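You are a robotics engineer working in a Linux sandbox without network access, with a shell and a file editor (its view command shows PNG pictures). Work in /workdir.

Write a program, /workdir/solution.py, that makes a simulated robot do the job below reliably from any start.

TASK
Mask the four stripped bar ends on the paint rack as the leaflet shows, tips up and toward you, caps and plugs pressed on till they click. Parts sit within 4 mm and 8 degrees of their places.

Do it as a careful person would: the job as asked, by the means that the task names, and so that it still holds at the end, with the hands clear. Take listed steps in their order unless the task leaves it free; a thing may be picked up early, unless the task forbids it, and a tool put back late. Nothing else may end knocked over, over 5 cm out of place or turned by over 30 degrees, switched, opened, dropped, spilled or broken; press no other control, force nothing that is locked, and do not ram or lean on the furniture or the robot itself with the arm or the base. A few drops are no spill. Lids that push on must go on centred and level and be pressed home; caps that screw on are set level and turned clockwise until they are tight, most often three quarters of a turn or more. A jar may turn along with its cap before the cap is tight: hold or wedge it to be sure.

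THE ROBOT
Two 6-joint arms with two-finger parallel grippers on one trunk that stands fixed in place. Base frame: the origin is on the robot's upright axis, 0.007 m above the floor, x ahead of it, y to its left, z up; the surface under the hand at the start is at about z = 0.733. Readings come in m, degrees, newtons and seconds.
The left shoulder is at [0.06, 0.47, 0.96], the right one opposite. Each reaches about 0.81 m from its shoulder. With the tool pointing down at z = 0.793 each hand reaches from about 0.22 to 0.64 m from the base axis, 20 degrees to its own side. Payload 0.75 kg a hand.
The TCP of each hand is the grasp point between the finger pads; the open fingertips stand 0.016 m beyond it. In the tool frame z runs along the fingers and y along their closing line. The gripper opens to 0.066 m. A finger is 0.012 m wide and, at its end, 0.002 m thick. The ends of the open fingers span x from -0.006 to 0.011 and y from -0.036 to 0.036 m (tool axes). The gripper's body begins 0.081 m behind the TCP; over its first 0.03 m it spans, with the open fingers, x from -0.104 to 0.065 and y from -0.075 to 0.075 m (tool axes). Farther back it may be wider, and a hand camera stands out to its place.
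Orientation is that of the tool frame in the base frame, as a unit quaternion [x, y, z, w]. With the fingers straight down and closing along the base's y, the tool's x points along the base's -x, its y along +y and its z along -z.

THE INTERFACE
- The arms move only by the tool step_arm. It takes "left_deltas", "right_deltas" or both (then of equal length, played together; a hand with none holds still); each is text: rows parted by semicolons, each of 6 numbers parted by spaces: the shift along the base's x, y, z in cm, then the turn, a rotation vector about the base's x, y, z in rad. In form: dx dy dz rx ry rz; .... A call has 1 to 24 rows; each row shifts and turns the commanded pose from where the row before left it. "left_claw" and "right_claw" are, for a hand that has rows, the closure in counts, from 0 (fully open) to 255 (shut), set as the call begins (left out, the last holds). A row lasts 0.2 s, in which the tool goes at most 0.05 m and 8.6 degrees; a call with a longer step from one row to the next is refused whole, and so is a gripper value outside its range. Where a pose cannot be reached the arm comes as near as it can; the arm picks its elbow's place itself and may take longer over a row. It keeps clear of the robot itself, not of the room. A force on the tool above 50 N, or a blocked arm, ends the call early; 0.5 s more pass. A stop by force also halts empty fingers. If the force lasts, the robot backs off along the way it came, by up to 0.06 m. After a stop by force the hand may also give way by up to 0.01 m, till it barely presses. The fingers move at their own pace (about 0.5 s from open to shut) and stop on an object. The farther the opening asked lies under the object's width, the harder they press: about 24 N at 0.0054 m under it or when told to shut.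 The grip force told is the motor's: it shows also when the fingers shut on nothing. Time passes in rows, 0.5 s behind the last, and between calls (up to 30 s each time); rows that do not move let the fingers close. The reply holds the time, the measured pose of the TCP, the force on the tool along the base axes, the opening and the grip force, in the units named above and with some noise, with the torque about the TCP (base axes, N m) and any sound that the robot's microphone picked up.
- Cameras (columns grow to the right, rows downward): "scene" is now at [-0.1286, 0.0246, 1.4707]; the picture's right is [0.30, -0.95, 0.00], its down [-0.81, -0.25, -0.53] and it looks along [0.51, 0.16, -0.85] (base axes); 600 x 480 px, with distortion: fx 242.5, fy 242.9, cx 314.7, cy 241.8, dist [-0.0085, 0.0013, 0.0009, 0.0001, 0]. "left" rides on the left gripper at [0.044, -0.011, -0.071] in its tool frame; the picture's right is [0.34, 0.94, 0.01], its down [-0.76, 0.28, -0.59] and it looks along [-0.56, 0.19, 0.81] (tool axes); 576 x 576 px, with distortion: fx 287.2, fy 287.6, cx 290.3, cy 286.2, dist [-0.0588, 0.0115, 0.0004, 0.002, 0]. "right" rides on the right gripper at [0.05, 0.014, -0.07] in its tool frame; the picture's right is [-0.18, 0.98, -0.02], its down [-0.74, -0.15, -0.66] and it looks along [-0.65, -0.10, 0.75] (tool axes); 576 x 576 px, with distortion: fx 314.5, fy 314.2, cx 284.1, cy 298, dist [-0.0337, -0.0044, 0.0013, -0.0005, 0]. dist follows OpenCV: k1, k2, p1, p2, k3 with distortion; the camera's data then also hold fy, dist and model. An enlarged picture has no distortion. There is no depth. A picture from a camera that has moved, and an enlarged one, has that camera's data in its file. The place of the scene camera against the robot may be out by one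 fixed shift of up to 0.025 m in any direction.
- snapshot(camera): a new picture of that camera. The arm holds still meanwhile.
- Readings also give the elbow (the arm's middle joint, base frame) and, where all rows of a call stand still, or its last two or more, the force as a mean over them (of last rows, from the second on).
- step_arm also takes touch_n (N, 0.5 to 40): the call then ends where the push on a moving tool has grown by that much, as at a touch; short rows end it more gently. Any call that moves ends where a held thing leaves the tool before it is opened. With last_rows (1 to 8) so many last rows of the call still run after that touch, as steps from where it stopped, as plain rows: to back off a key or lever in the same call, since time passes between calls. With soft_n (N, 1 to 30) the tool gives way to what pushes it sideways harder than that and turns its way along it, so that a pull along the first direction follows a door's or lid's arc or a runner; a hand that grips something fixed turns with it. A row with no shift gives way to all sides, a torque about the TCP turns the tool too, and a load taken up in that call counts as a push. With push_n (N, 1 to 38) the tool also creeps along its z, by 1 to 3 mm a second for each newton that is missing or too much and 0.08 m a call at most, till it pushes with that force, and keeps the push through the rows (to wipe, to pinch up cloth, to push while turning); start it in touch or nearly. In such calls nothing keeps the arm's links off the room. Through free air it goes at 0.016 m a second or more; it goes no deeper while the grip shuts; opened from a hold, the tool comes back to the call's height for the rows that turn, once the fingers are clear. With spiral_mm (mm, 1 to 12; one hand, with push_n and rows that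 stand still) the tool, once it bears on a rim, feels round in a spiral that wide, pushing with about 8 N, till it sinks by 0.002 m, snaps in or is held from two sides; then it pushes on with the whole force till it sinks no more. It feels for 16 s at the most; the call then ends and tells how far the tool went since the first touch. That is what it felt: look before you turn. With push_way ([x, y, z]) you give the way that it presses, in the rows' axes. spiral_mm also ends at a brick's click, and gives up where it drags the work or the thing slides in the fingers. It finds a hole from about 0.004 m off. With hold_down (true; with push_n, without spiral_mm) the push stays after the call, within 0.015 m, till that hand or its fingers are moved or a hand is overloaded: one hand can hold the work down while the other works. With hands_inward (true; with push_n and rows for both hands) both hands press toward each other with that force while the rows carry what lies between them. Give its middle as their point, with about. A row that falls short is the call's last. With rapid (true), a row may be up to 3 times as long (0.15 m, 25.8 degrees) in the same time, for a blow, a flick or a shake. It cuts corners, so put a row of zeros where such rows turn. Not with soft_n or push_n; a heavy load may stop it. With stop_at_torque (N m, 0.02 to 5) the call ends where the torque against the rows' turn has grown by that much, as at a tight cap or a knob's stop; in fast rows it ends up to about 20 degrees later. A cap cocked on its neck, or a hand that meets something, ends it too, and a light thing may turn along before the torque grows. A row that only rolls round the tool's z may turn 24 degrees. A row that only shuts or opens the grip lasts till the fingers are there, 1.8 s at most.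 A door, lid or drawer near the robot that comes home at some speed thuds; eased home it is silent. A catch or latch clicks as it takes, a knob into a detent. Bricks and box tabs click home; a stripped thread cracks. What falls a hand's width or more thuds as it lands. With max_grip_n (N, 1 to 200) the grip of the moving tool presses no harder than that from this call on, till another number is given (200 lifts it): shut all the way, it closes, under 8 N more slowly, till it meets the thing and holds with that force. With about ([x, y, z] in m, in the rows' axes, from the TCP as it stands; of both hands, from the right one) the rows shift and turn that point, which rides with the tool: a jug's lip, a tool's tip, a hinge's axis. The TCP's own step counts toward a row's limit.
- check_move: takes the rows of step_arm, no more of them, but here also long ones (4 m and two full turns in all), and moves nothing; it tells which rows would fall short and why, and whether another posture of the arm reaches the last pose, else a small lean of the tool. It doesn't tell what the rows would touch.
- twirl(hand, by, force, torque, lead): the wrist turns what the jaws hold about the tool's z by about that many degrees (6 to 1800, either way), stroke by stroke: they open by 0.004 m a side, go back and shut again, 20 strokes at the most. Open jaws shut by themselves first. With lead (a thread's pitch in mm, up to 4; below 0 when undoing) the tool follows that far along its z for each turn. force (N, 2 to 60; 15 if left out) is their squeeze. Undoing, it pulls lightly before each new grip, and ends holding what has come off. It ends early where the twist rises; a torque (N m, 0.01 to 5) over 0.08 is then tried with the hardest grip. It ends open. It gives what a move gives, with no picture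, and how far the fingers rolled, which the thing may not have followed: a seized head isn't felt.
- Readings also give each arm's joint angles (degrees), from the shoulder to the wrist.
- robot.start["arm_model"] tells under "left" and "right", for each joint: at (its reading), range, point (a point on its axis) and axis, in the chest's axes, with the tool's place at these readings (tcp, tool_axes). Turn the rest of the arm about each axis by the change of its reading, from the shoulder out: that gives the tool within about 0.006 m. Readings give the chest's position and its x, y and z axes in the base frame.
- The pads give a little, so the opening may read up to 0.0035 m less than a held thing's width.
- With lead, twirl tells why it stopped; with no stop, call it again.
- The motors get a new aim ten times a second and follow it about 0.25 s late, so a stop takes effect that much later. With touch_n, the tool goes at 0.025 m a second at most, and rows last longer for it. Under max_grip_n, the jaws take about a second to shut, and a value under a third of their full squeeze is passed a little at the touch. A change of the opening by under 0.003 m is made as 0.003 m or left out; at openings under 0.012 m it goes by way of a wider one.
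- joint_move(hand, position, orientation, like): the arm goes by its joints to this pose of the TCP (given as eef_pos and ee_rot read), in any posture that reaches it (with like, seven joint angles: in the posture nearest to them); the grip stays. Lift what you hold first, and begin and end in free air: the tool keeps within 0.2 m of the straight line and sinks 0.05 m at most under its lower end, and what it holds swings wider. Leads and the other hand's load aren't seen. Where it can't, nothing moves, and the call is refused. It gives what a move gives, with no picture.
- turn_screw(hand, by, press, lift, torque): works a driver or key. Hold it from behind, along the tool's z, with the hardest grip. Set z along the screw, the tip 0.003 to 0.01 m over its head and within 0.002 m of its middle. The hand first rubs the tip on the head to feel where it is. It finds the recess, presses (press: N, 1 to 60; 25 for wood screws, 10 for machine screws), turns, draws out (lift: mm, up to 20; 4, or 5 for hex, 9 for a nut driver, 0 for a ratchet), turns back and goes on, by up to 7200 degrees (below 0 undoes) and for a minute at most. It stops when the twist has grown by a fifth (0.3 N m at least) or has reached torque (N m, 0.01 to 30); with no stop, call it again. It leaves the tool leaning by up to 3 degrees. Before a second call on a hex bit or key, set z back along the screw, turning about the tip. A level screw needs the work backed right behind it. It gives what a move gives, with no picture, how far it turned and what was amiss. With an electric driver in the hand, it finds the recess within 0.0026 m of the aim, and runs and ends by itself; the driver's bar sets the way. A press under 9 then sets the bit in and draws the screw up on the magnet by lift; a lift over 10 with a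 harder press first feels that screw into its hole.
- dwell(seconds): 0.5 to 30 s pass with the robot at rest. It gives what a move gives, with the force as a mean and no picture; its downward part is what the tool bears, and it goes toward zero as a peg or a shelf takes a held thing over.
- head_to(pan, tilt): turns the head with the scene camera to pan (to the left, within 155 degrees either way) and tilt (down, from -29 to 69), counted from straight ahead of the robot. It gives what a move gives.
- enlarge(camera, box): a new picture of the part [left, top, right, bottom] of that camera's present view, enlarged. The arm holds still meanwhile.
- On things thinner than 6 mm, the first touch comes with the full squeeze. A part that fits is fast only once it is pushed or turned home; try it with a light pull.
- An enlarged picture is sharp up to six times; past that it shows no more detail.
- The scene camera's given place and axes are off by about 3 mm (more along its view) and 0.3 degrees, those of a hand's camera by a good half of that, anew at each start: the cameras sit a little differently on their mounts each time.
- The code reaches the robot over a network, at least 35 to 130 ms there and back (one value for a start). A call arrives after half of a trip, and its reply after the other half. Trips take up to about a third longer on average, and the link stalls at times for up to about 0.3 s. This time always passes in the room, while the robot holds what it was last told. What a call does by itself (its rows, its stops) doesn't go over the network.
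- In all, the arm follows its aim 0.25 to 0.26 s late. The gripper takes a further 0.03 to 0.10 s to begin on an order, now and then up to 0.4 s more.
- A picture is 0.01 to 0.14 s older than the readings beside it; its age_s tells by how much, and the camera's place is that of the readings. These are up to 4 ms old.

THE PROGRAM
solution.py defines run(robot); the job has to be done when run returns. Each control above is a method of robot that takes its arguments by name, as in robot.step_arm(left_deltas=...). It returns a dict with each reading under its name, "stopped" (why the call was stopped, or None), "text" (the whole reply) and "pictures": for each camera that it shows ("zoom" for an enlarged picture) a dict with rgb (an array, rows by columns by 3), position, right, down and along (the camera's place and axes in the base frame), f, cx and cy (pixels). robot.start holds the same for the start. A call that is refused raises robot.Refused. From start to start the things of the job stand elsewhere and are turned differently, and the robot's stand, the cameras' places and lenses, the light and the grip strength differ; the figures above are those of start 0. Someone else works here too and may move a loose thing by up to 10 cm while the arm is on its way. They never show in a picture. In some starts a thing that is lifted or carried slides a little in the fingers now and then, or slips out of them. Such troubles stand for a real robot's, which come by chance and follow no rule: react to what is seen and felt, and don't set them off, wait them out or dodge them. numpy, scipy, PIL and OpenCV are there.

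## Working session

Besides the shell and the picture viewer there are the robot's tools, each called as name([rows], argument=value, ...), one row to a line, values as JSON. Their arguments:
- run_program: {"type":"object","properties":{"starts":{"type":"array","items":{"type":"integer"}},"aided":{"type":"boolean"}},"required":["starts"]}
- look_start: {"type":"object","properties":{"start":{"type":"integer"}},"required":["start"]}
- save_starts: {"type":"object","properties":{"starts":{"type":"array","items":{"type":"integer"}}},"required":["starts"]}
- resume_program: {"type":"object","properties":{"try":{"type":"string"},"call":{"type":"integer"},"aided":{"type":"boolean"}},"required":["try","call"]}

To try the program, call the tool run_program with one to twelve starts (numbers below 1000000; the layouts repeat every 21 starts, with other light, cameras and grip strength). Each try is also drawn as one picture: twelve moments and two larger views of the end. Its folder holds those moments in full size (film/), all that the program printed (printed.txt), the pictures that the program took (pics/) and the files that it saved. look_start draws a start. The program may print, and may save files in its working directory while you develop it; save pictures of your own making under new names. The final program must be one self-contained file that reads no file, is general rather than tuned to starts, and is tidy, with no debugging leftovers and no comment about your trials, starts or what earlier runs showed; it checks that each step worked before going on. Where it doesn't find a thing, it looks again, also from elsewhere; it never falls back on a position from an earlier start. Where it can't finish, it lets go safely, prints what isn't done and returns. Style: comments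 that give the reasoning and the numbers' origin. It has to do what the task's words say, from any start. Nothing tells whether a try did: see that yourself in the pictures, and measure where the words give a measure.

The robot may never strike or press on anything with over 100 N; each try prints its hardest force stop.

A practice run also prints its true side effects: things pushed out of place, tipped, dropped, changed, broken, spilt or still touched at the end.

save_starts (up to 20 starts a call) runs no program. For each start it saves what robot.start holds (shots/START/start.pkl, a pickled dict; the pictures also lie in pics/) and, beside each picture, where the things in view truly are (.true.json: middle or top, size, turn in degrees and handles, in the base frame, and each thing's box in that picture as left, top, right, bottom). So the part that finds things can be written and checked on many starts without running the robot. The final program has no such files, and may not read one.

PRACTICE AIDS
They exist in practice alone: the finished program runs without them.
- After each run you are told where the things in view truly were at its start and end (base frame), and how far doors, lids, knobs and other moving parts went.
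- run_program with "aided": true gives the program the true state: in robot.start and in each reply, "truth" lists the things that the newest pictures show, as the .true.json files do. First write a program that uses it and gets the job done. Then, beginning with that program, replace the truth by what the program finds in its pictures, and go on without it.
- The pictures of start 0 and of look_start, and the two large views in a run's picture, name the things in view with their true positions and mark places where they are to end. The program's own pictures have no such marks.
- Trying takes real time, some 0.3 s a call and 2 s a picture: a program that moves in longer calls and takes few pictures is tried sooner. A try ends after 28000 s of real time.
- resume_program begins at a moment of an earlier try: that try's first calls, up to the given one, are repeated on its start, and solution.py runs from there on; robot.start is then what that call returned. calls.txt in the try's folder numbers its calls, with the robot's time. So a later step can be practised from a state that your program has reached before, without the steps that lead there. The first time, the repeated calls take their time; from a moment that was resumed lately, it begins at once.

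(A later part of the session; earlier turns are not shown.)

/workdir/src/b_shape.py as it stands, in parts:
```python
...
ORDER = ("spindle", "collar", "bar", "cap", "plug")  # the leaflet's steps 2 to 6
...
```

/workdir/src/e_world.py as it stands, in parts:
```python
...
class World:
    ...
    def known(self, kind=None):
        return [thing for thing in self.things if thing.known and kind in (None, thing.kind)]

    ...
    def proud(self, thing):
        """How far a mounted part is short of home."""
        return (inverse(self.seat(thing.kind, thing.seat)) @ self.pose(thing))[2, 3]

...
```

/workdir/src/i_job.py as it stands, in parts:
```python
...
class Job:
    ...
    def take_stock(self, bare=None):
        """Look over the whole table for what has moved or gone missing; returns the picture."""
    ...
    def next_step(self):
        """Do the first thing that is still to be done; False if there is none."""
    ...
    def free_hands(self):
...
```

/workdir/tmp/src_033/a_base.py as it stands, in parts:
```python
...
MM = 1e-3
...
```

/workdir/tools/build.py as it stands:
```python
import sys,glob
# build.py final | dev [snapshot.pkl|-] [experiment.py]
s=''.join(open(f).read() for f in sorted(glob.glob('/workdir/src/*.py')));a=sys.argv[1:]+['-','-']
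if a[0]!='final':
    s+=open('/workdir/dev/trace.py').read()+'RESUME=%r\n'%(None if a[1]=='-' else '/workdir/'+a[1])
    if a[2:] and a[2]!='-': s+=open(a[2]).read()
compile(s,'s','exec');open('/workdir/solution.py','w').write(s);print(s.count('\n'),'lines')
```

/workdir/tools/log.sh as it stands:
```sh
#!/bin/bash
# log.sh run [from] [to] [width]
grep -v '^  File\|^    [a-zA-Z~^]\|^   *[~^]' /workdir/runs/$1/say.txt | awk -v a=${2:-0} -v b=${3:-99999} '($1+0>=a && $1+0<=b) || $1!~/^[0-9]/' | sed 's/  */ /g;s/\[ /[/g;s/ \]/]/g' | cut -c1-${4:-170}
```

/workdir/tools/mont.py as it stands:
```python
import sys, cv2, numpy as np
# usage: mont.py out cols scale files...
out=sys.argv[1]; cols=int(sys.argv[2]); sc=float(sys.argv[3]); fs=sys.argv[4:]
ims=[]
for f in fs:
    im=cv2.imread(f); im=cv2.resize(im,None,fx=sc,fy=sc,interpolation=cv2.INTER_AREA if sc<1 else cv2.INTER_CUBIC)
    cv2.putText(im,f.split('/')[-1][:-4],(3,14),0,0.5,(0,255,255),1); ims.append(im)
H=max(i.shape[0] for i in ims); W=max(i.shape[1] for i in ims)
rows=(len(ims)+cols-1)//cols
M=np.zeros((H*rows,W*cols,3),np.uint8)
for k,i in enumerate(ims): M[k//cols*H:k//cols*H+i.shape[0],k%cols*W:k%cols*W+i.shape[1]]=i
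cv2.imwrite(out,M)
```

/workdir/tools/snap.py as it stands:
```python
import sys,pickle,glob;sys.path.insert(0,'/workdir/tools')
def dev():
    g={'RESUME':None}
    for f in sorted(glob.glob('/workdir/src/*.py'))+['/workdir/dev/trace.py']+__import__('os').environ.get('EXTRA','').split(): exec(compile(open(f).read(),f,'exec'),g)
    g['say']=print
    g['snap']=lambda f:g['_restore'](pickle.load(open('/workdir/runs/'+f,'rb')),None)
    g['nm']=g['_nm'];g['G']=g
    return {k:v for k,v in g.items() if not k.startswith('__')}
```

```bash
cd /workdir && tools/log.sh mock9 545 562 210 | head -40; echo ....; tools/log.sh mock9 728 745 200 | head -30; cat tools/raw.py | head -20; ls runs/mock9 | grep "o05[45]\|o07[34]" | tr '\n' ' '
```

```text
 545 761.2 travel left [0.538 0.19 0.819] [-0.1 0. -0.2] [-0. 0. 0.1] q [-30. 50. 58. -0. 72. -24.] cpu 0.1
 546 761.2 see left plug0:78/0 holder3:99/0 wob [-0. 0. 0.1] [0. -0. -0.]
 547 763.7 line [0.5385 0.1903 0.7754] [0. 0.1 0.] [-0.1 -0. 0.] F [0 0 0] w 31.8/0.0
 548 764.8 settle 1 [0. -0. -0.1] [-0.1 0. -0.] q [-30. 54. 59. -0. 67. -24.]
 549 765.7 grip 13.7 F [0 0 0] w 20.8/10.0
 550 768.0 line [0.5385 0.1904 0.8194] [0. -0.1 -0.] [-0. -0. 0.] F [0 0 0] w 20.8/10.0
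 551 768.0 see left holder3:99/0 wob [-0. 0. 0.2] [0. -0. -0.]
 551 768.0 sight plug0 q 0.76 #34/69 [-0.1 0. 0.1] [0.2 0.1 -0.]
 551 768.0 held plug0 [3.6 0. 29.3] [-0.1 0.1 0.] w 20.8
 551 768.0 mount left plug0 carry(left 1.3 pitch 0 from [0.535 0.191 0.745] to [0.458 -0.063 0.824]) 0
 552 771.9 travel left [0.417 -0.056 0.864] [0. -0.1 -0.1] [0. -0. 0.] q [-68. 49. 64. 56. 51. -89.] cpu 0.1
 553 771.9 see left bar3:93/0 rack2:98/0 spindle2:96/0 collar3:93/1 spindle3:97/0 wob [0.1 0. -0.1] [0. 0. -0.]
 553 771.9 sight plug0 q 0.78 #11/69 [-0. 0. 0.] [0.1 0. -0.]
 553 771.9 held plug0 [3.6 0.1 29.3] [-0.2 0.1 0.] w 20.8
 553 771.9 sight bar2 None None
 553 771.9 MISHAP a bar end's mouth doesn't show where it was
 553 771.9 free_hands
 553 771.9 put_away left plug0
 553 771.9 set_down left plug0 carry(left 1.1 pitch 0 from [0.35 0.09 0.74] to [0.35 0.09 0.74])
 554 776.8 travel left [0.352 0.087 0.789] [0.1 0.1 -0.2] [0. -0. -0.] q [-53. 38. 86. -0. 56. 2.] cpu 0.1
 555 776.8 see left wob [0. 0. -0.] [0. 0. -0.]
 555 776.8 sight plug0 q 0.77 #11/69 [-0. -0. 0.] [-0. -0. -0.]
 555 776.8 held plug0 [3.6 0. 29.3] [-0.2 0.1 0.] w 20.8
 556 778.7 line [0.3521 0.0872 0.7724] [-0. 0.1 -0.] [0. -0. 0.] F [0 0 0] w 20.8/10.0
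 556 778.7 settle 0 [-0. 0.1 -0.] [0. -0. 0.] q [-53. 40. 86. -0. 54. 2.]
 557 780.2 line [0.3521 0.0872 0.7694] [0.2 -0.1 0.1] [-0. -0.1 -0.1] F [0 0 0] w 20.8/10.0
 558 781.1 grip 31.7 F [0 0 0] w 31.8/0.0
 559 783.4 line [0.3524 0.0872 0.8145] [-0.2 -0.1 0.] [0. -0. -0.] F [0 0 0] w 31.8/0.0
 559 783.4 take_stock
 559 783.4 overview
 560 787.9 travel left [0.3 0.45 1.05] [-0.1 -0.3 -0.] [0. 0. -0.1] q [-5. -22. 114. -0. 88. -5.] cpu 0.0
....
 728 1017.5 sight bar2 q 0.78 #12/26 [-1.2 -0.1 -1.6] [0.1 -0.1 0.]
 728 1017.5 sight bar3 q 0.74 #13/26 [-1.3 -0.2 -1.6] [0.2 -0.1 -0.]
 728 1017.5 sight bar0 q 0.71 #12/26 [-0.5 -0.1 -0.9] [0.1 -0.2 0.1]
 728 1017.5 sight bar1 q 0.78 #12/26 [-0.4 -0.2 -0.5] [-0.1 -0. 0.]
 728 1017.5 see scene holder3:96/0 cap1:77/0 cap2:75/0 cap0:75/0 plug3:63/0 cap3:74/0 plug0:56/0 plug1:61/0 plug2:64/0 bar1:76/0 bar2:74/1 bar0:72/0 bar3:76/1 rack2:95/1 spindle1:97/0 collar0:87/0 col
 728 1017.5 search_by_hand ..
 728 1017.5 square bar0
 730 1025.5 travel left [0.43 0.057 0.863] [-0.2 -0.4 0.4] [-0.1 -0. -0.1] q [-57. 34. 86. 38. 44. 105.] cpu 0.0
 731 1025.5 see left plug3:91/1 wob [0.2 0.2 -0.1] [-0. -0. 0.]
 731 1025.5 sight plug1 q 0.83 #9/18 [0. -0.2 -0.6] [0.3 0.1 1.]
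 732 1027.6 line [0.4523 0.0549 0.8451] [-0.1 0. 0.1] [0. -0. 0.] F [0 0 0] w 31.8/0.0
 733 1028.7 settle 1 [-0.1 0.1 0.4] [-0.2 0.2 -0.2] q [-55. 38. 82. 37. 42. 107.]
 734 1029.6 grip 22.2 F [0 0 0] w 22.3/0.0
 735 1031.3 line [0.4517 0.0623 0.8454] [-0.1 -0. 0.1] [-0. -0.1 -0.] F [0 0 0] w 22.3/0.0
 735 1031.3 settle 0 [-0.1 -0. 0.1] [-0. -0.1 -0.] q [-54. 36. 86. 38. 39. 109.]
 736 1032.2 grip 31.7 F [0 0 0] w 31.8/0.0
 737 1034.3 line [0.4284 0.0651 0.8643] [0.2 0.1 0.1] [0. -0. -0.] F [0 0 0] w 31.8/0.0
 738 1034.3 see left wob [0.2 0.1 -0.1] [-0. -0. 0.]
 738 1034.3 sight plug1 q 0.55 #9/18 [0.2 6.2 -1.6] [-1.2 -2.1 3.9]
 738 1034.3 sight bar0 q 0.72 #10/18 [-13.9 -0.7 -3.3] [-1. 1.5 1.5]
 738 1034.3 MISHAP a mounted plug doesn't show where it was
 738 1034.3 free_hands
 738 1034.3 take_stock
 738 1034.3 overview
 738 1034.3 !! TIGHT 0.2 clutter 0
 740 1042.7 travel left [0.3 0.45 1.05] [-0. -0. -0.1] [-0. -0.1 0.] q [-5. -22. 114. -0. 88. -5.] cpu 0.0
# raw.py cols scale run:N[:o] ... -> tmp/v.png  (picture taken by call N; :o = overlay)
import sys,cv2,numpy as np;sys.path.insert(0,'/workdir/tools')
from replay import Play
ims=[]
for a in sys.argv[3:]:
    run,n,*o=a.split(':');R=Play(run);n=int(n)
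    while R.L[n-1][0]!='enlarge': n+=1
    R.n=n-1;im=cv2.imread('/workdir/runs/%s/o%04d.jpg'%(run,n)) if o else (255*(R.enlarge()['pictures']['zoom']['rgb'][:,:,::-1]/255.)**.75).astype(np.uint8)
    s=int(576*float(sys.argv[2]));im=cv2.resize(im,(s,s),interpolation=cv2.INTER_AREA);cv2.putText(im,'%s:%d'%(run[9:],n),(4,14),0,.5,(0,255,255));ims.append(im)
c=int(sys.argv[1]);ims+=[0*ims[0]]*(-len(ims)%c);cv2.imwrite('/workdir/tmp/v.png',np.vstack([np.hstack(ims[i:i+c]) for i in range(0,len(ims),c)]))
o0543.jpg o0546.jpg o0551.jpg o0553.jpg o0555.jpg o0731.jpg o0738.jpg o0746.jpg o0748.jpg 
```

```bash
cd /workdir && python tools/mont.py tmp/v.png 3 0.7 runs/mock9/o0553.jpg runs/mock9/o0731.jpg runs/mock9/o0738.jpg; grep -n "swing\|square" tools/mock.py | head; grep -h "PLAN (plug" runs/021_start9/say.txt runs/mock9/say.txt | cut -c1-150; tools/log.sh mock9 740 762 200 | head -50
```

```text
 769 1194.3  PLAN (plug1,carry(left 1.2 pitch 16 from [0.577 0.17  0.744] to [0.487 0.117 0.822]),3) cpu 0.5
 804 1245.1  PLAN (plug3,carry(left 1.2 pitch 8 from [0.496 0.21  0.744] to [ 0.466 -0.006  0.823]),1) cpu 0.4
 829 1284.4  PLAN (plug2,carry(left 1.2 pitch 8 from [0.536 0.19  0.744] to [ 0.458 -0.059  0.822]),0) cpu 0.4
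 879 1364.5  PLAN (plug0,carry(left 1.5 pitch 32 from [0.618 0.15  0.744] to [0.477 0.056 0.821]),2) cpu 0.3
 497  688.0  PLAN (plug2,carry(left 1.2 pitch 16 from [0.576 0.171 0.745] to [0.489 0.121 0.825]),3) cpu 0.5
 520  718.6  PLAN (plug3,carry(left 1.2 pitch 8 from [0.495 0.211 0.745] to [ 0.469 -0.001  0.825]),1) cpu 0.5
 543  751.6  PLAN (plug0,carry(left 1.3 pitch 0 from [0.535 0.191 0.745] to [ 0.458 -0.063  0.824]),0) cpu 0.4
 566  787.9  PLAN (plug0,carry(right 1.3 pitch 24 from [0.35 0.09 0.74] to [ 0.459 -0.063  0.824]),0) cpu 0.3
 587  815.9  PLAN (plug1,carry(left 1.5 pitch 32 from [0.616 0.15  0.745] to [0.478 0.052 0.824]),2) cpu 0.2
 740 1042.7 travel left [0.3 0.45 1.05] [-0. -0. -0.1] [-0. -0.1 0.] q [-5. -22. 114. -0. 88. -5.] cpu 0.0
 746 1042.7 sight bar2 q 0.78 #12/26 [-1.3 -0.1 -1.7] [-0. -0.2 0.]
 746 1042.7 sight bar3 q 0.75 #12/26 [-1.2 -0.2 -1.6] [0. -0.1 0.]
 746 1042.7 sight bar0 None None
 746 1042.7 sight bar0 None None
 746 1042.7 sight bar1 q 0.78 #13/26 [-0.5 -0.3 -0.6] [-0.1 -0. 0.]
 746 1042.7 see scene plug3:62/0 holder3:96/0 cap2:76/0 cap3:74/0 cap0:75/0 plug0:56/0 bar1:79/0 plug2:64/0 bar2:77/1 bar3:75/1 rack2:90/1 spindle1:97/0 collar0:87/0 collar2:96/0 collar3:84/0 collar1:
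 746 1042.7 sight plug1 None None
 746 1042.7 sight cap1 q 0.45 #5/72 [4.3 0.2 -2.1] [-2.8 -0.4 1.4]
 746 1042.7 sight bar0 None None
 746 1042.7 sight bar0 None None
 746 1042.7 sight cap1 None None
 746 1042.7 sight bar0 q 0.42 #29/180 [-12.8 -3.2 -20.8] [0.3 2.6 -0.9]
 746 1042.7 sight bar0 None None
 746 1042.7 sight bar0 None None
 746 1042.7 sight bar0 None None
 746 1042.7 sight bar0 None None
 746 1042.7 sight bar0 q 0.44 #147/180 [-22. 157.8 -4.5] [105.4 -1.6 -7.2]
 746 1042.7 sight bar0 q 0.42 #1049/2160 [-12.8 -3.2 -20.8] [0.3 2.6 -0.9]
 746 1042.7 sight bar0 None None
 746 1042.7 sight cap1 None None
 746 1042.7 sight cap1 q 0.58 #31/32 [-73.5 -8.3 -111.6] [-326.2 -9.3 -22.1]
 746 1042.7 sight cap1 q 0.59 #31/32 [-73.7 -8.3 -111.8] [-325.2 -9.3 -21.1]
 746 1042.7 sight cap1 q 0.52 #9/32 [28.2 74.4 -149.] [128.2 62.4 -100.6]
 746 1042.7 sight cap1 q 0.42 #7/32 [33.7 150.1 -135.5] [141.8 60.3 -109.8]
 746 1042.7 sight cap1 None None
 746 1042.7 sight cap1 None None
 746 1042.7 sight cap1 q 0.56 #25/330 [-76.7 -8.9 -147.] [-13. -6.4 235.4]
 746 1042.7 sight plug1 None None
 746 1042.7 sight plug1 None None
 746 1042.7 sight plug1 None None
 746 1042.7 sight plug1 None None
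 746 1042.7 sight plug1 None None
 746 1042.7 sight plug1 q 0.44 #89/330 [13.2 -12.1 -149.6] [-14.1 -13.8 211.5]
 746 1042.7 sight plug1 None None
 746 1042.7 search_by_hand ..
 747 1047.2 travel left [0.36 0.06 0.99] [-0.1 -0. -0.1] [0. 0. 0.] q [-54. 32. 57. 0. 91. -44.] cpu 0.0
 748 1047.2 see left holder3:90/1 plug3:62/1 plug2:68/1 cap2:79/1 cap3:75/1 cap0:75/0 bar3:79/5 bar1:70/6 bar2:75/2 spindle1:98/1 rack2:89/0 collar3:54/27 collar2:93/4 collar0:96/2 collar1:35/6 spindl
 748 1047.2 sight bar0 None None
 748 1047.2 sight cap1 None None
 748 1047.2 sight bar0 None None
 748 1047.2 sight bar0 q 0.81 #134/180 [173.8 212.5 -47.9] [68.9 -46.3 -93.1]
 748 1047.2 sight bar0 q 0.98 #64/180 [-67.6 -227. -61.7] [-38.1 106.6 -141.8]
 748 1047.2 sight bar0 q 0.98 #103/180 [105.2 -400.2 -53.4] [-73.2 -42.1 90.1]
 748 1047.2 sight bar0 q 0.98 #132/180 [160.8 -200.1 -37.7] [60.8 -58.8 -108.6]
 748 1047.2 sight bar0 None None
 748 1047.2 sight cap1 q 0.41 #0/32 [-166.9 -12.4 -221.4] [2.2 5.4 -299.7]
 748 1047.2 sight cap1 None None
 748 1047.2 sight cap1 q 0.99 #10/32 [122.1 -144.8 -179.] [74.7 71.1 -60.2]
 748 1047.2 sight cap1 None None
```

View /workdir/tmp/v.png

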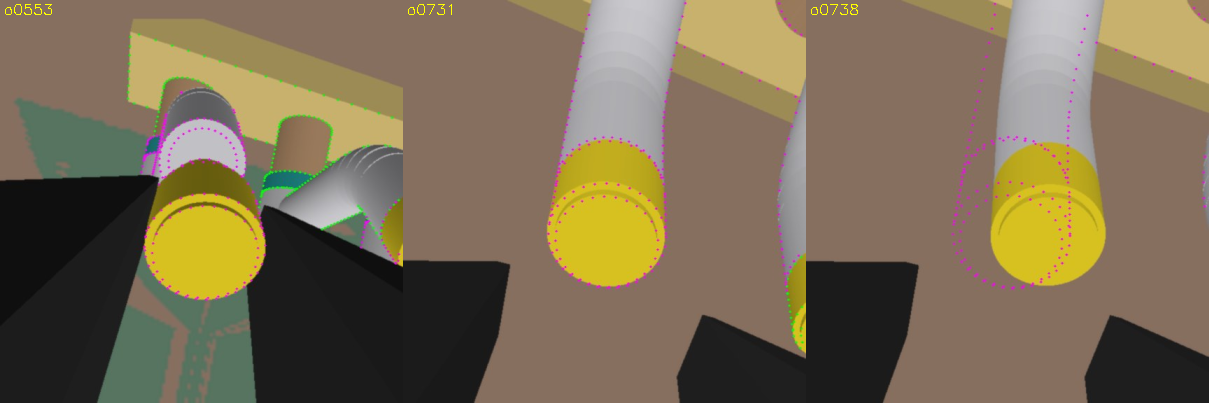

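```bash
cd /workdir && tools/log.sh mock9 610 740 150 | grep "sight plug1\|sight bar0\|square\|skew" | head -50; cat src/e_world.py
```

```text
 612 854.7 sight plug1 q 0.90 #9/18 [-0.1 -0. 0.2] [-0.1 0.3 0.8]
 612 854.7 sight plug1 q 0.90 #2/73 [-0. -0. 0.] [-0.1 -0.1 -174.3]
 612 854.7 inspect plug1 proud 0.4 home True owed 0 skew [2.9]
 620 862.5 sight bar0 q 0.70 #12/26 [-1.1 -0.1 -0.1] [0.1 0.8 -0.]
 620 862.5 square bar3
 638 891.5 sight bar0 q 0.72 #12/26 [-1.1 -0.3 -0.6] [0.1 0.3 0.1]
 638 891.5 square bar0
 641 899.5 sight plug1 q 0.83 #8/18 [-0.1 0.2 0.8] [0.2 -0.1 -0.8]
 648 908.3 sight plug1 q 0.83 #9/18 [-0.3 5.6 0.2] [-2.2 -0.1 0.8]
 656 916.7 sight bar0 q 0.71 #12/26 [-0.9 -0.3 -0.8] [-0.1 0.3 0.]
 656 916.7 square bar0
 659 924.7 sight plug1 q 0.83 #9/18 [-0.1 0.1 0.1] [0.2 -0.1 0.8]
 666 933.5 sight plug1 q 0.83 #9/18 [-0.2 5.7 0.] [-2.3 -0. 0.8]
 674 941.9 sight bar0 q 0.72 #12/26 [-0.8 -0.2 -0.9] [-0.1 0.1 0.]
 674 941.9 square bar0
 677 949.9 sight plug1 q 0.83 #8/18 [-0.1 0. 0.1] [0.2 -0. -0.8]
 684 958.7 sight plug1 q 0.82 #10/18 [-0.2 5.7 0.] [-2.3 -0. 2.3]
 692 967.1 sight bar0 q 0.71 #12/26 [-0.7 -0.2 -1.] [-0. -0. 0.]
 692 967.1 square bar0
 695 975.1 sight plug1 q 0.83 #8/18 [-0.1 -0. 0.1] [0.3 0. -0.8]
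 702 983.9 sight plug1 q 0.82 #9/18 [-0.2 5.7 0.] [-2.3 -0.1 0.8]
 710 992.3 sight bar0 q 0.71 #14/26 [-0.8 -0.3 -1.1] [-0. -0. 0.1]
 710 992.3 square bar0
 713 1000.3 sight plug1 q 0.83 #9/18 [-0.3 -0.2 -0.1] [0.3 0. 0.8]
 720 1009.1 sight plug1 q 0.82 #9/18 [-0.1 5.7 -0.1] [-2.3 -0.1 0.8]
 728 1017.5 sight bar0 q 0.71 #12/26 [-0.5 -0.1 -0.9] [0.1 -0.2 0.1]
 728 1017.5 square bar0
 731 1025.5 sight plug1 q 0.83 #9/18 [0. -0.2 -0.6] [0.3 0.1 1.]
 738 1034.3 sight plug1 q 0.55 #9/18 [0.2 6.2 -1.6] [-1.2 -2.1 3.9]
 738 1034.3 sight bar0 q 0.72 #10/18 [-13.9 -0.7 -3.3] [-1. 1.5 1.5]
# ---------------------------------------------------------------- what is known

class Thing:
    def __init__(self, kind, slot):
        self.kind, self.shape, self.slot = kind, SHAPES[kind], slot
        self.turn = np.eye(3)  # the orientation that its slot's small turn is counted from
        self.hand = None       # the side that holds it; its slot is then in that tool's frame
        self.seat = None       # the number of the pin that it is mounted over
        self.home = False      # seen to be all the way on
        self.known = False
        self.last_place = np.zeros(2)  # where it was when it went missing


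class World:
    """One Kalman filter over the arms' and cameras' errors and the poses of all things.

    The true tool lies degrees away from its reading, but nearly all of that is a fixed offset of
    each joint, which pictures of known things reveal. The rest, the "wobble", is remembered only
    as long as the hand stays near the same place.
    """
    OFFSETS = {"left": slice(0, 6), "right": slice(6, 12)}
    WOBBLE = {"left": slice(12, 18), "right": slice(18, 24)}
    MOUNT = {"left": slice(24, 30), "right": slice(30, 36), "scene": slice(36, 42)}
    TABLE, SCALE = 42, 43
    WOBBLE_SPREAD = spread(.5, .12)

    def __init__(self, start):
        kinds = ["rack", "holder"] + 4 * list(ORDER)
        self.things = [Thing(kind, slice(44 + 6 * i, 50 + 6 * i)) for i, kind in enumerate(kinds)]
        self.rack, self.holder = self.things[:2]
        self.joints, self.opening, self.squeeze, self.last_look = {}, {}, {}, {}
        self.at_pin, self.snaps, self.pops = None, Counter(), Counter()  # sounds, by the pin being worked at
        self.read(start)
        self.mounts = {side: inverse(arm_pose(side, self.joints[side])[0]) @ told_pose(start["pictures"][side])
                       for side in SIDES}  # each hand camera's pose in its tool's frame, as told
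        self.x = np.zeros(44 + 6 * len(kinds))
        self.x[[self.TABLE, self.SCALE]] = .74, 1.01
        self.P = np.zeros((len(self.x),) * 2)
        # The spreads are a little wider than the errors that the robot's description names.
        for side in SIDES:
            self.loosen(self.OFFSETS[side], np.diag(np.array([.8, .5, .5, 2.5, 1.5, 2]) * DEG) ** 2)
            self.loosen(self.WOBBLE[side], self.WOBBLE_SPREAD)
            self.loosen(self.MOUNT[side], spread(1.6, .2))
        self.loosen(self.MOUNT["scene"], spread(14, 1.2))
        self.P[self.TABLE, self.TABLE], self.P[self.SCALE, self.SCALE] = .012 ** 2, .06 ** 2

    @property
    def table(self):
        return self.x[self.TABLE]

    @property
    def scale(self):
        return self.x[self.SCALE]

    def known(self, kind=None):
        return [thing for thing in self.things if thing.known and kind in (None, thing.kind)]

    def missing(self, kind):
        return [thing for thing in self.things if thing.kind == kind and not thing.known]

    def lose(self, thing):
        thing.known, thing.last_place = False, self.pose(thing)[:2, 3]

    def held(self, side):
        return next((thing for thing in self.known() if thing.hand == side), None)

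    def read(self, reply):
        for side in SIDES:
            self.joints[side] = read_joints(reply, side)
            self.opening[side], self.squeeze[side] = reply[side + "_grip_width"], reply[side + "_gripper_force"]
        self.hear(reply)

    def hear(self, reply):
        """A cap or plug snaps as it takes, and pops if it comes loose again."""
        heard = str(reply.get("heard"))
        self.snaps[self.at_pin] += heard.count("snap") + heard.count("click")
        self.pops[self.at_pin] += heard.count("pop")

    def clicks_owed(self, number):
        """How many of the cap and plug over this pin are not known to be fast."""
        return sum(bool(self.mounted(kind, number)) for kind in CLICKING) - self.snaps[number] + self.pops[number]

    def loosen(self, slot, covariance):
        self.P[slot, slot] += covariance

    # Each of the next four returns a pose and its twist per entry of the state.

    def tool(self, side):
        T, per_joint = arm_pose(side, self.joints[side] + self.x[self.OFFSETS[side]])
        J = np.zeros((6, len(self.x)))
        J[:, self.OFFSETS[side]], J[:, self.WOBBLE[side]] = per_joint, np.eye(6)
        return nudged(T, self.x[self.WOBBLE[side]]), J

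    def _carried(self, side, local, slot):
        tool, J = self.tool(side) if side else (np.eye(4), np.zeros((6, len(self.x))))
        T = tool @ nudged(local, self.x[slot])
        J = lever(T[:3, 3] - tool[:3, 3]) @ J
        J[:, slot] = both(tool)
        return T, J

    def camera(self, picture):
        name = picture.camera
        if name == "scene":
            return self._carried(None, picture.told, self.MOUNT[name])
        return self._carried(name, self.mounts[name], self.MOUNT[name])

    def locate(self, thing):
        return self._carried(thing.hand, frame(R=thing.turn), thing.slot)

    def pose(self, thing):
        return self.locate(thing)[0]

    def skin(self, shape, pose):
        return apply(pose, shape.skin * self.scale)

    def _relative(self, viewer, thing):
        (A, JA), (B, JB) = viewer, self.locate(thing)
        return inverse(A) @ B, both(A.T) @ (JB - lever(B[:3, 3] - A[:3, 3]) @ JA)

    def expected(self, picture, thing):
        """The thing's pose as the picture should show it, and its twist per entry of the state."""
        T, J = self._relative(self.camera(picture), thing)
        T[:3, 3] /= self.scale
        J[:3, self.SCALE] -= T[:3, 3]
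        J[:3] /= self.scale
        return T, J

    def to_picture(self, picture, pose):
        T = inverse(self.camera(picture)[0]) @ pose
        return frame(T[:3, 3] / self.scale, T[:3, :3])

    def from_picture(self, picture, pose):
        return self.camera(picture)[0] @ frame(pose[:3, 3] * self.scale, pose[:3, :3])

    def mounted(self, kind, number):
        return next((thing for thing in self.known(kind) if thing.seat == number), None)

    def is_covered(self, thing):
        """Whether another part is mounted on top of this one."""
        return (thing.seat is not None and thing.kind not in CLICKING
                and any(self.mounted(kind, thing.seat) for kind in ORDER[ORDER.index(thing.kind) + 1:]))

    def loose(self, kind):
        return [thing for thing in self.known(kind) if thing.seat is None]

    def open_seats(self, kind):
        return [number for number in range(4) if not self.mounted(kind, number)]

    def seat_on(self, kind, number):
        """What a part is mounted on, and its pose in that thing's frame (unscaled)."""
        if kind == "spindle":
            return self.rack, frame((pin_foot(number) + (PIN_HEIGHT - TRAVEL[kind]) * EZ) * MM)
        if kind == "plug":
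            home = on_bend(BEND) + (TIP_LENGTH - STEM) * TIP_AXIS
            return self.mounted("bar", number), frame(home * MM, rot(EY * (np.pi / 2 - BEND)))
        return self.mounted("spindle", number), frame(EZ * (SPINDLE_HEIGHT - TRAVEL[kind]) * MM, rot(EZ * np.pi))

    def seat(self, kind, number):
        """A part's pose when it is home. What isn't mounted yet is taken to be in its place."""
        base, local = self.seat_on(kind, number)
        under = self.pose(base) if base else self.seat("bar" if kind == "plug" else "spindle", number)
        pose = under @ frame(local[:3, 3] * self.scale, local[:3, :3])
        # A bar end is square to the rack, whichever way its spindle is turned.
        return spun(pose, self.pose(self.rack) @ local) if kind == "bar" else pose

    def proud(self, thing):
        """How far a mounted part is short of home."""
        return (inverse(self.seat(thing.kind, thing.seat)) @ self.pose(thing))[2, 3]

    def is_cocked(self, thing, degrees):
        return angle_between(self.pose(thing)[:3, 2], self.seat(thing.kind, thing.seat)[:3, 2]) > degrees * DEG

    def skew(self, bar):
        """The angle by which a mounted bar end is off square. Once it is plugged, the plug's place tells it best."""
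        plug, back = self.mounted("plug", bar.seat), inverse(self.seat("bar", bar.seat))
        return heading((back @ self.pose(plug))[:3, 3] if plug and plug.home else (back @ self.pose(bar))[:3, 0])

    def _put(self, thing, pose, J, noise, hand=None):
        """Forget where the thing was. J tells what its new pose depends on."""
        linked = J @ self.P
        self.P[thing.slot], self.P[:, thing.slot] = linked, linked.T
        self.P[thing.slot, thing.slot] = linked @ J.T + noise
        self.x[thing.slot] = np.r_[pose[:3, 3], 0, 0, 0]
        thing.turn, thing.hand, thing.seat, thing.home, thing.known = pose[:3, :3].copy(), hand, None, False, True

    def put_on_table(self, thing, pose, doubt=30.0, lies_flat=True):
        J = np.zeros((6, len(self.x)))
        J[2, self.TABLE] = 1
        lift, tilt = (.2, .3) if lies_flat else (3, 6)
        self._put(thing, pose, J, spread([doubt, doubt, lift], [tilt, tilt, 3]))

    def put_on(self, thing, base, local, noise):
        """The thing sits on another, at `local` (unscaled) in that one's frame."""
        T, J = self.locate(base)
        arm = T[:3, :3] @ local[:3, 3]
        J = lever(arm * self.scale) @ J
        J[:3, self.SCALE] += arm
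        self._put(thing, frame(T[:3, 3] + arm * self.scale, (T @ local)[:3, :3]), J, noise)

    def put_in_hand(self, thing, side, held, noise):
        """The pads centre and square the thing; along them it stays where it was seen."""
        J = self._relative(self.tool(side), thing)[1]
        self._put(thing, held, J * np.array([1, 0, 1, 0, 1, 0])[:, None], noise, side)

    def put_on_seat(self, thing, number, pose):
        """The part is on its seat, at about this pose. All these fits have some play."""
        base = self.seat_on(thing.kind, number)[0]
        local = inverse(self.pose(base)) @ pose
        cocked = angle_between(pose[:3, 2], self.seat(thing.kind, number)[:3, 2]) > 5 * DEG
        noise = spread(2, 5) if cocked else spread([.4, .4, 2], [1.5, 1.5, 3])
        self.put_on(thing, base, frame(local[:3, 3] / self.scale, local[:3, :3]), both(pose) @ noise @ both(pose).T)
        thing.seat = number

    def swing(self, number, angle):
        """What is mounted over a pin was turned about it."""
        pivot = self.seat("bar", number)
        for thing in self.known():
            if thing.seat == number:
                pose = pivot @ frame(R=rot(EZ * angle)) @ inverse(pivot) @ self.pose(thing)
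                self.x[thing.slot], thing.turn = np.r_[pose[:3, 3], 0, 0, 0], pose[:3, :3]

    def jostle(self, number):
        """What is mounted over a pin was touched: it may have rocked in its play and swung round."""
        pivot = self.seat("bar", number)[:3, 3]
        J = np.zeros((len(self.x), 6))
        for thing in self.known():
            if thing.seat == number:
                J[thing.slot] = lever(self.pose(thing)[:3, 3] - pivot)
                self.loosen(thing.slot, spread(.3, .7))
        self.P += J @ spread(.3, [.8, .8, 3]) @ J.T

    def prepare(self, picture):
        """Let the wobble fade by the way gone since the last picture, and note what hides what."""
        side, picture.covers = picture.camera, []
        if side != "scene":
            way = twist_between(self.last_look.get(side, np.eye(4)), picture.told)
            keep = np.exp(-np.linalg.norm(way / np.repeat([.15, 30 * DEG], 3)) - .02)
            self.last_look[side], slot = picture.told, self.WOBBLE[side]
            self.x[slot] *= keep
            self.P[slot] *= keep
            self.P[:, slot] *= keep
            self.loosen(slot, (1 - keep ** 2) * self.WOBBLE_SPREAD)
            mount, opening = nudged(self.mounts[side], self.x[self.MOUNT[side]]), self.opening[side]
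            picture.covers.append((side, 0, picture.size,
                                   lambda points: behind_fingers(opening, mount[:3, 3], apply(mount, points))))
        for thing in self.known():
            self.add_cover(picture, thing)

    def add_cover(self, picture, thing):
        pose = self.expected(picture, thing)[0]
        pixels, back = picture.project(apply(pose, thing.shape.skin[::5])), inverse(pose)
        if picture.inside(pixels).any():
            picture.covers.append((thing, pixels.min(0) - 8, pixels.max(0) + 8,
                                   lambda points: thing.shape.hides(back[:3, 3], apply(back, points))))

    def absorb(self, picture, sightings):
        """Update the state from {thing: sighting}; returns those that agree with all the rest."""
        if not sightings:
            return {}
        before = self.x.copy()
        weights = np.ones(len(sightings))
        for _ in range(4):
            rows = [(sighting, *self.expected(picture, thing)) for thing, sighting in sightings.items()]
            H = np.vstack([sighting.root @ J for sighting, _, J in rows])
            misfit = np.concatenate([sighting.misfit(T) for sighting, T, _ in rows]) + H @ (self.x - before)
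            HP = H @ self.P
            gain = np.linalg.solve(HP @ H.T + np.diag(np.repeat(1 / weights, 6)), HP).T
            self.x = before + gain @ misfit
            squares = ((misfit - H @ (self.x - before)).reshape(-1, 6) ** 2).sum(1)
            weights = 1 / (1 + (squares / 25) ** 2)
        self.P -= gain @ HP
        self.P = (self.P + self.P.T) / 2
        return {thing: sighting for (thing, sighting), square in zip(sightings.items(), squares) if square < 80}

    def preview(self, side, q):
        """How the bearings of the things that a hand would see from these joint angles depend on the state."""
        now, self.joints[side] = self.joints[side], q
        camera, mount = self._carried(side, self.mounts[side], self.MOUNT[side]), self.mounts[side]
        self.joints[side] = now
        things = self.known()
        places = apply(inverse(camera[0]), np.array([self.x[thing.slot][:3] for thing in things]))
        shown = ((places[:, 2] < .38) & (abs(places[:, :2]).max(1) < .75 * places[:, 2])
                 & ~behind_fingers(self.opening[side], mount[:3, 3], apply(mount, places)))
        return np.vstack([np.zeros((0, len(self.x)))] + [
            np.c_[np.eye(2), -places[i, :2] / places[i, 2]] @ self._relative(camera, things[i])[1][:3] / places[i, 2]
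            for i in np.flatnonzero(shown)])

    def observe(self, picture, things):
        """Look for things where they are expected and learn from them; returns {thing: sighting}.

        While the camera's pose is vague only the small, round things match. They settle it, and a
        second round gets the long ones.
        """
        seen = self.absorb(picture, self.match(picture, things))
        if seen:
            seen.update(self.absorb(picture, self.match(picture, [t for t in things if t not in seen])))
        return seen

    def recognise(self, picture):
        """Learn from a picture whose camera's pose is vague; returns whether it could be made out.

        A row of like things also matches when shifted by one. But then under half of all that is in
        view shows, against nine in ten with a true match. The next try leaves out what had matched.
        """
        x, P, things = self.x.copy(), self.P.copy(), self.known()
        for _ in range(3):
            first = self.absorb(picture, self.match(picture, things))
            self.prepare(picture)
            rest = [thing for thing in self.known() if thing not in first]
            seen = {**first, **self.observe(picture, rest)}
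            missed = [thing for thing in rest if thing not in seen and self.in_view(picture, thing)]
            if len(seen) >= max(4, 3 * len(missed)):
                return True
            self.x, self.P, things = x.copy(), P.copy(), [thing for thing in things if thing not in first]
            self.prepare(picture)
        return False

    def sight(self, picture, thing, poses, reach, freedom=spread(2, 3), floor=.45):
        """The best fit to a thing that is near one of these poses, if its quality is over the floor."""
        poses = [self.to_picture(picture, pose) for pose in poses]
        sighting = picture.best_fit(thing.shape, poses, reach, freedom, thing, tries=4 + len(poses) // 50)
        if (sighting and sighting.quality > floor and shows_colour(picture, thing, sighting.pose)
                and (thing.known or not is_double(picture, thing.kind, sighting.pose))):
            return sighting
        return None

    def in_view(self, picture, thing):
        """The thing's expected outline, if enough of it shows to know it by."""
        pose = self.expected(picture, thing)[0]
        if any(cover[0] is thing for cover in picture.covers) and picture.f * MM > .65 * pose[2, 3]:
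            outline = picture.outline(thing.shape, pose, thing)
            if len(outline[0]) >= max(22, .1 * len(thing.shape.edges)):
                return outline
        return None

    def match(self, picture, things):
        entries, options, rows, noise = [], [], [], []
        for thing in things:
            outline = self.in_view(picture, thing)
            if outline is None:
                continue
            (points, pixels, normals), (pose, J) = outline, self.expected(picture, thing)
            middle = apply(pose, points).mean(0)
            per_m = picture.f / middle[2]
            row = per_m * np.c_[np.eye(2), -middle[:2] / middle[2]] @ (lever(middle - pose[:3, 3]) @ J)[:3]
            reach = 3.5 * np.sqrt(np.diag(row @ self.P @ row.T).max()) + 2 * MM * per_m
            scores, step = picture.shift_scores(pixels, normals, min(reach, 90), MM * per_m)
            found = np.array(peaks(scores, .2, 2)[:6])
            if len(found):
                # A true outline scores 0.4 to 0.9 and clutter up to about 0.25.
                worth = 30 * (found[:, 0] - .15) * min(1, len(points) / 70) ** .5
                options.append(np.c_[worth, (found[:, 1:] - len(scores) // 2) * step])
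                noise.append(np.linalg.inv(normals.T @ normals / len(normals) + .01 * np.eye(2)) * step ** 2)
                entries.append((thing, pose, J, per_m))
                rows.append(row)
        if not entries:
            return {}
        H = np.vstack(rows)
        S = H @ self.P @ H.T + block_diag(*noise)
        shifts = consistent_shifts(options, S, noise)
        if not shifts:
            return {}
        used = np.ravel([(2 * i, 2 * i + 1) for i in shifts])
        gain = np.linalg.solve(S[np.ix_(used, used)], H[used] @ self.P).T
        change, P = gain @ np.concatenate(list(shifts.values())), self.P - gain @ H[used] @ self.P
        sightings = {}
        for i, shift in shifts.items():
            thing, pose, J, per_m = entries[i]
            start = shifted(nudged(pose, J @ change), np.r_[shift - rows[i] @ change, 0] / per_m)
            sighting = picture.fit(thing.shape, start, 2 * J @ P @ J.T + spread(.5, .7), thing)
            if sighting and sighting.quality > .33:
                sightings[thing] = sighting
        return sightings


def consistent_shifts(options, S, noise):
    """Choose at most one shift per thing, so that together they are likeliest.

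    options holds rows (worth, du, dv) for each thing, S the joint covariance of all shifts.
    Each of the best rows is tried as a seed and then grown by whatever fits it best.
    """
    def grow(seed):
        mean, cov, chosen, total, offers = np.zeros(len(S)), S, {}, 0.0, seed
        while offers:
            gains = []
            for i, rows in offers.items():
                pair = slice(2 * i, 2 * i + 2)
                off, own = rows[:, 1:] - mean[pair], cov[pair, pair]
                gain = rows[:, 0] - (np.sum(off @ np.linalg.inv(own) * off, 1)
                                     + np.log(np.linalg.det(own) / np.linalg.det(noise[i]))) / 2
                gains.append((gain.max(), i, gain.argmax()))
            gain, i, row = max(gains)
            if gain < 0:
                break
            pair, total, chosen[i] = slice(2 * i, 2 * i + 2), total + gain, offers[i][row, 1:]
            share = cov[:, pair] @ np.linalg.inv(cov[pair, pair])
            mean, cov = mean + share @ (chosen[i] - mean[pair]), cov - share @ cov[pair]
            offers = {j: rows for j, rows in enumerate(options) if j not in chosen}
        return total, chosen

    seeds = sorted(((row[0], i, j) for i, rows in enumerate(options) for j, row in enumerate(rows)), reverse=True)
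    return max((grow({i: options[i][j:j + 1]}) for _, i, j in seeds[:8]), key=lambda result: result[0])[1]
```

```bash
cd /workdir && ls runs/033_start240/s0434.pkl && tools/log.sh 033_start240 434 482 150 | grep -v "sight\|see " | head -50; python tools/build.py dev runs/033_start240/s0434.pkl; cat dev/trace.py | tail -45
```

```text
runs/033_start240/s0434.pkl
 434 760.5 search_by_hand ..
 434 760.5 PLAN (bar1,carry(left 1.5 pitch -24 from [0.33 0.225 0.741] to [0.581 0.038 0.796]),2) cpu 2.8
 434 760.5 pick left bar1 carry(left 1.5 pitch -24 from [0.33 0.225 0.741] to [0.581 0.038 0.796])
 435 773.5 travel left [0.322 0.168 0.805] [0. -1.1 -3.1] [0.4 0.1 0.1] q [-59. 35. 94. 20. 71. 20.] cpu 0.0
 437 776.4 line [0.328 0.1682 0.7617] [-1.6 0.6 -1.1] [0.3 0. -0.6] F [-7.2 9.5 4.8] w 31.7/0.1
 438 777.7 settle 1 [-0.5 0.5 -0.6] [0. -0.3 -0.3] q [-58. 40. 94. 22. 65. 18.]
 439 779.5 grip 13.7 F [-4. 5. 3.2] w 20.6/19.6
 440 781.9 line [0.322 0.1693 0.805] [1.1 -0.7 -0.2] [-0.2 -0.4 0.2] F [6.2 -8.2 -7.6] w 20.6/19.7
 441 781.9 held bar1 [43.2 -2. 41.1] [0.8 0.8 0.] w 20.6
 441 781.9 mount left bar1 carry(left 1.5 pitch -24 from [0.33 0.225 0.741] to [0.581 0.038 0.796]) 2
 443 789.4 travel left [0.526 0.048 0.868] [0. 2.1 -2.7] [0.5 0.2 0.2] q [-44. 46. 58. 9. 52. 140.] cpu 0.2
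 444 789.4 held bar1 [43.1 -2.1 41.3] [0.8 0.6 -0.] w 20.6
 445 792.0 line [0.5262 0.0483 0.8574] [-2. -2.1 -0.2] [-0. 0.2 -0.3] F [4.4 -4. 4.7] w 20.6/19.9
 446 793.2 settle 1 [-1. -1.3 -0.2] [-0.1 0.2 -0.1] q [-44. 47. 60. 8. 50. 140.]
 447 793.2 held bar1 [43.2 -2.1 41.4] [1. 0.6 0.1] w 20.6
 454 802.9 settle 7 [-1. 0.1 -1.] [0.3 0.3 0.1] q [-44. 47. 60. 9. 49. 139.]
 459 810.0 slide 35.1/1.9 31.4/0.5* 28.3/0.7* 25.3/0.8* 20.3/2.2*
 460 810.0 held bar1 [43.4 -2. 41.] [0.7 1.1 -0.] w 20.6
 468 824.9 slide 17.7/1.0 15.5/1.2 14.1/1.3 12.4/2.4* 11.5/2.3* 10.1/2.7* 8.9/2.0* 7.9/2.1*
 470 827.9 grip 31.7 F [6. -4.3 1.2] w 31.6/0.1
 471 830.5 line [0.5249 0.0482 0.8752] [0.8 -1.6 4.5] [-0.9 -0.4 0.3] F [5. -4.9 -5.7] w 31.6/0.1
 472 830.5 inspect bar1 proud 12.9 home False owed 0 skew [0.4]
 472 830.5 reseat bar1
 474 838.7 travel left [0.532 0.054 0.874] [-0.6 0.3 -2.9] [0.6 0.1 -0.2] q [-42. 49. 51. 4. 60. -36.] cpu 0.1
 476 841.9 line [0.5312 0.0483 0.8305] [0.9 1.1 2.7] [-0.3 -0.2 0.3] F [5.4 -3.9 5.1] w 31.6/0.1
 478 844.4 settle 2 [-0.6 -0. -0.2] [0.2 0.1 -0.] q [-43. 53. 53. 4. 55. -36.]
 479 845.7 grip 18.7 F [-10.4 10.2 0.7] w 21.0/9.4
 480 847.3 line [0.5316 0.0479 0.8308] [0.3 -0. -1.] [-0. -0.1 0.] F [-20.6 19. -0.8] w 21.0/9.0
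2866 lines
    setattr(cls,name,g)
def _off(arm,home,point,axis): d=(apply(arm.tool,point)-apply(home,point))/MM;return '%.1f/%.1f'%(d@axis,np.linalg.norm(d-(d@axis)*axis))
_trail('slide',lambda arm,a:_off(arm,*a[1:4])+'*'*int(arm.strain.any()))
_trail('bear_on',lambda arm,a:_off(arm,arm_pose(arm.side,a[0])[0],a[2],-a[1])+':%.0fN'%(-np.array(arm.reply[arm.side+'_ft_force'])@a[1]))
for _n in('pick','free_hands','search_by_hand','put_away','sweep','set_down','mount','press','get_to_know','overview','take_stock','reseat','remount','square'): _wrap(Job,_n)
_wrap(Schedule,'next_carry',lambda s,r,a,k,n,t:say('PLAN',_s(r),'cpu %.1f'%t),True)
_wrap(Job,'get_to_know',lambda s,r,a,k,n,t:say('known',len(s.world.known()),'off',(s.world.x[:12]/DEG).round(2),'sd',(np.sqrt(np.diag(s.world.P))[:12]/DEG).round(2),'z %.4f k %.4f'%(s.world.table,s.world.scale)) or cv2.imwrite('clutter.png',np.vstack([s.clutter.bare[::-1,::-1]*255,np.uint8(np.sqrt(s.clutter.height[::-1,::-1]/.3)*255)])),True)
_init=Job.__init__
def _ji(s,r): _D.job=s;_init(s,r)
Job.__init__=_ji
def _snap(J):
    W=J.world;return dict(n=_D.n,x=W.x.copy(),P=W.P.copy(),mounts=W.mounts,joints=dict(W.joints),opening=dict(W.opening),last=dict(W.last_look),snd=(W.at_pin,W.snaps,W.pops),things=[{k:v for k,v in t.__dict__.items() if k!='shape'} for t in W.things],clutter=J.clutter.__dict__,wide={k:v for k,v in J.wide.__dict__.items() if k not in('rgb','smooth','covers')},arms={h:dict({k:v for k,v in a.__dict__.items() if k not in('robot','world','reply','lens','send')},lens={k:(np.zeros((576,576,0)) if k=='rgb' else v) for k,v in a.lens.items()}) for h,a in J.arms.items()},clock=_D.clock)
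class _Lazy:
    def __init__(s,J): s.J=J
    def __getattr__(s,n): s.J.schedule=Schedule(s.J.world,s.J.clutter);return getattr(s.J.schedule,n)
def _restore(S,robot):
    J=Job.__new__(Job);W=World.__new__(World);_D.job=J;J.robot=robot;J.world=W;W.x,W.P,W.mounts,W.joints,W.opening,W.last_look=[S[k] for k in('x','P','mounts','joints','opening','last')];W.things=[];W.at_pin,W.snaps,W.pops=S.get('snd',(None,Counter(),Counter()))
    for d in S['things']: t=Thing(d['kind'],d['slot']);t.__dict__.update(d);W.things.append(t)
    W.rack,W.holder=W.things[:2];J.clutter=Clutter.__new__(Clutter);J.clutter.__dict__.update(S['clutter']);J.wide=Picture.__new__(Picture);J.wide.__dict__.update(S['wide']);J.arms={}
    for h in SIDES:
        class R: start=dict(robot.start if robot else {},pictures={h:S['arms'][h]['lens']})
        a=J.arms[h]=Arm(R,W,h);a.robot=robot;a.__dict__.update(S['arms'][h])
    J.tries=Counter();J.snap_force={};W.squeeze={};J.setbacks=0;J.schedule=_Lazy(J)
    _D.n=S['n'];return J
_nc=Schedule.next_carry
def _next(S,*a,**k):
    if _D.job.robot: _pk.dump(_snap(_D.job),open('s%04d.pkl'%_D.n,'wb'))
    return _nc(S,*a,**k)
Schedule.next_carry=_next
_route=route
def route(room,side,start,goal,hand):
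    rows=_route(room,side,start,goal,hand);R=np.array([start]+rows);P=np.vstack([apply(arm_pose(side,q)[0],hand) for q in np.vstack(np.linspace(R[:-1],R[1:],4)[1:])]);g=room.gaps(P).min();c=room.in_clutter(P)
    if g<.006 or c>0: say('!! TIGHT %.1f clutter %.0f'%(g/MM,c/MM))
    return rows
_run=run
def run(robot):
    _pk.dump(dict(robot.start),open('start.pkl','wb'));robot=_Robot(robot);t0=_tm.time()
    try:
        if RESUME:
            cv2.setNumThreads(1);J=_restore(_pk.load(open(RESUME,'rb')),robot);J.world.read(robot.start);experiment(J) if 'experiment' in globals() else (J.work(),J.finish())
        else: _run(robot)
    except Exception: say(_tb.format_exc());print(_tb.format_exc()[-300:])
    finally:
        if _D.job and _D.job.clutter: _pk.dump(_snap(_D.job),open('s%04d.pkl'%_D.n,'wb'))
        _pk.dump(_D.log,open('log.pkl','wb'));say('END cpu %.0f real %.0f'%(_tm.process_time(),_tm.time()-t0))
```

```bash
cd /workdir && cat > tmp/xbar.py <<'E'
def experiment(J):
    W=J.world
    for _ in range(5):
        try: J.next_step()
        except Mishap as e: print(e);J.free_hands();J.take_stock()
        print([(t.seat,t.home,round(W.proud(t)/MM,1)) for t in W.known('bar') if t.seat is not None])
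        if all(t.home for t in W.known('bar') if t.seat is not None): break
E
python tools/build.py dev runs/033_start240/s0434.pkl tmp/xbar.py
```

```text
2873 lines
```

resume_program(try="033_start240", call=434)

```text
start 240: the program ran to its end; ended at 762 s after 6 calls; force stops 0; side effects: none; picture: runs/034_start240/film.png
truly, at the start (base frame, m): wooden spindle middle [0.423, 0.294, 0.776], turned 132.0 degrees; masking collar middle [0.702, 0.25, 0.745], turned -99.0 degrees; stripped bar end middle [0.56, 0.275, 0.761], turned 157.0 degrees; wooden spindle middle [0.43, 0.131, 0.776], turned 147.0 degrees; masking collar middle [0.518, 0.077, 0.745], turned -67.0 degrees; stripped bar end middle [0.49, -0.151, 0.761], turned 171.0 degrees; wooden spindle middle [0.504, -0.096, 0.776], turned 162.0 degrees; masking collar middle [0.453, 0.042, 0.745], turned 162.0 degrees; stripped bar end middle [0.328, 0.184, 0.761], turned -90.0 degrees; wooden spindle middle [0.365, -0.011, 0.776], turned -173.0 degrees; masking collar middle [0.277, -0.008, 0.745], turned -15.0 degrees; stripped bar end middle [0.512, -0.215, 0.761], turned 169.0 degrees; masking cap middle [0.422, -0.036, 0.748], turned 180.0 degrees; masking plug middle [0.616, 0.15, 0.758], turned 72.0 degrees; masking cap middle [0.633, 0.045, 0.748], turned 21.0 degrees; masking plug middle [0.575, 0.17, 0.758], turned -72.0 degrees
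truly, at the end (base frame, m): wooden spindle middle [0.589, 0.099, 0.793], turned -84.0 degrees; masking collar middle [0.58, 0.039, 0.792], turned -91.0 degrees; stripped bar end middle [0.546, 0.106, 0.816], turned 172.0 degrees; wooden spindle middle [0.58, 0.039, 0.793], turned -17.0 degrees; masking collar middle [0.59, 0.099, 0.792], turned -80.0 degrees; stripped bar end middle [0.522, -0.193, 0.761], turned -168.0 degrees; wooden spindle middle [0.569, -0.021, 0.793], turned 140.0 degrees; masking collar middle [0.57, -0.02, 0.792], turned 127.0 degrees; stripped bar end middle [0.328, 0.184, 0.761], turned -90.0 degrees; wooden spindle middle [0.56, -0.081, 0.793], turned 170.0 degrees; masking collar middle [0.56, -0.081, 0.792], turned 3.0 degrees; stripped bar end middle [0.526, -0.014, 0.816], turned 172.0 degrees; masking cap middle [0.422, -0.036, 0.748], turned 180.0 degrees; masking plug middle [0.614, 0.151, 0.758], turned 71.0 degrees; masking plug middle [0.573, 0.171, 0.758], turned -72.0 degrees; masking cap middle [0.337, -0.226, 0.748], turned 76.0 degrees
[(1, True, np.float64(1.4)), (3, True, np.float64(1.9))]
```

```bash
cd /workdir && cat > tmp/xbar.py <<'E'
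def experiment(J):
    W=J.world;J.tries.update(ORDER)
    for _ in range(5):
        try: J.next_step()
        except Mishap as e: print(e);J.free_hands();J.take_stock()
        print([(t.seat,t.home,float(round(W.proud(t)/MM,1))) for t in W.known('bar') if t.seat is not None])
        if all(t.home for t in W.known('bar') if t.seat is not None): break
E
python tools/build.py dev runs/033_start240/s0434.pkl tmp/xbar.py
```

```text
2873 lines
```

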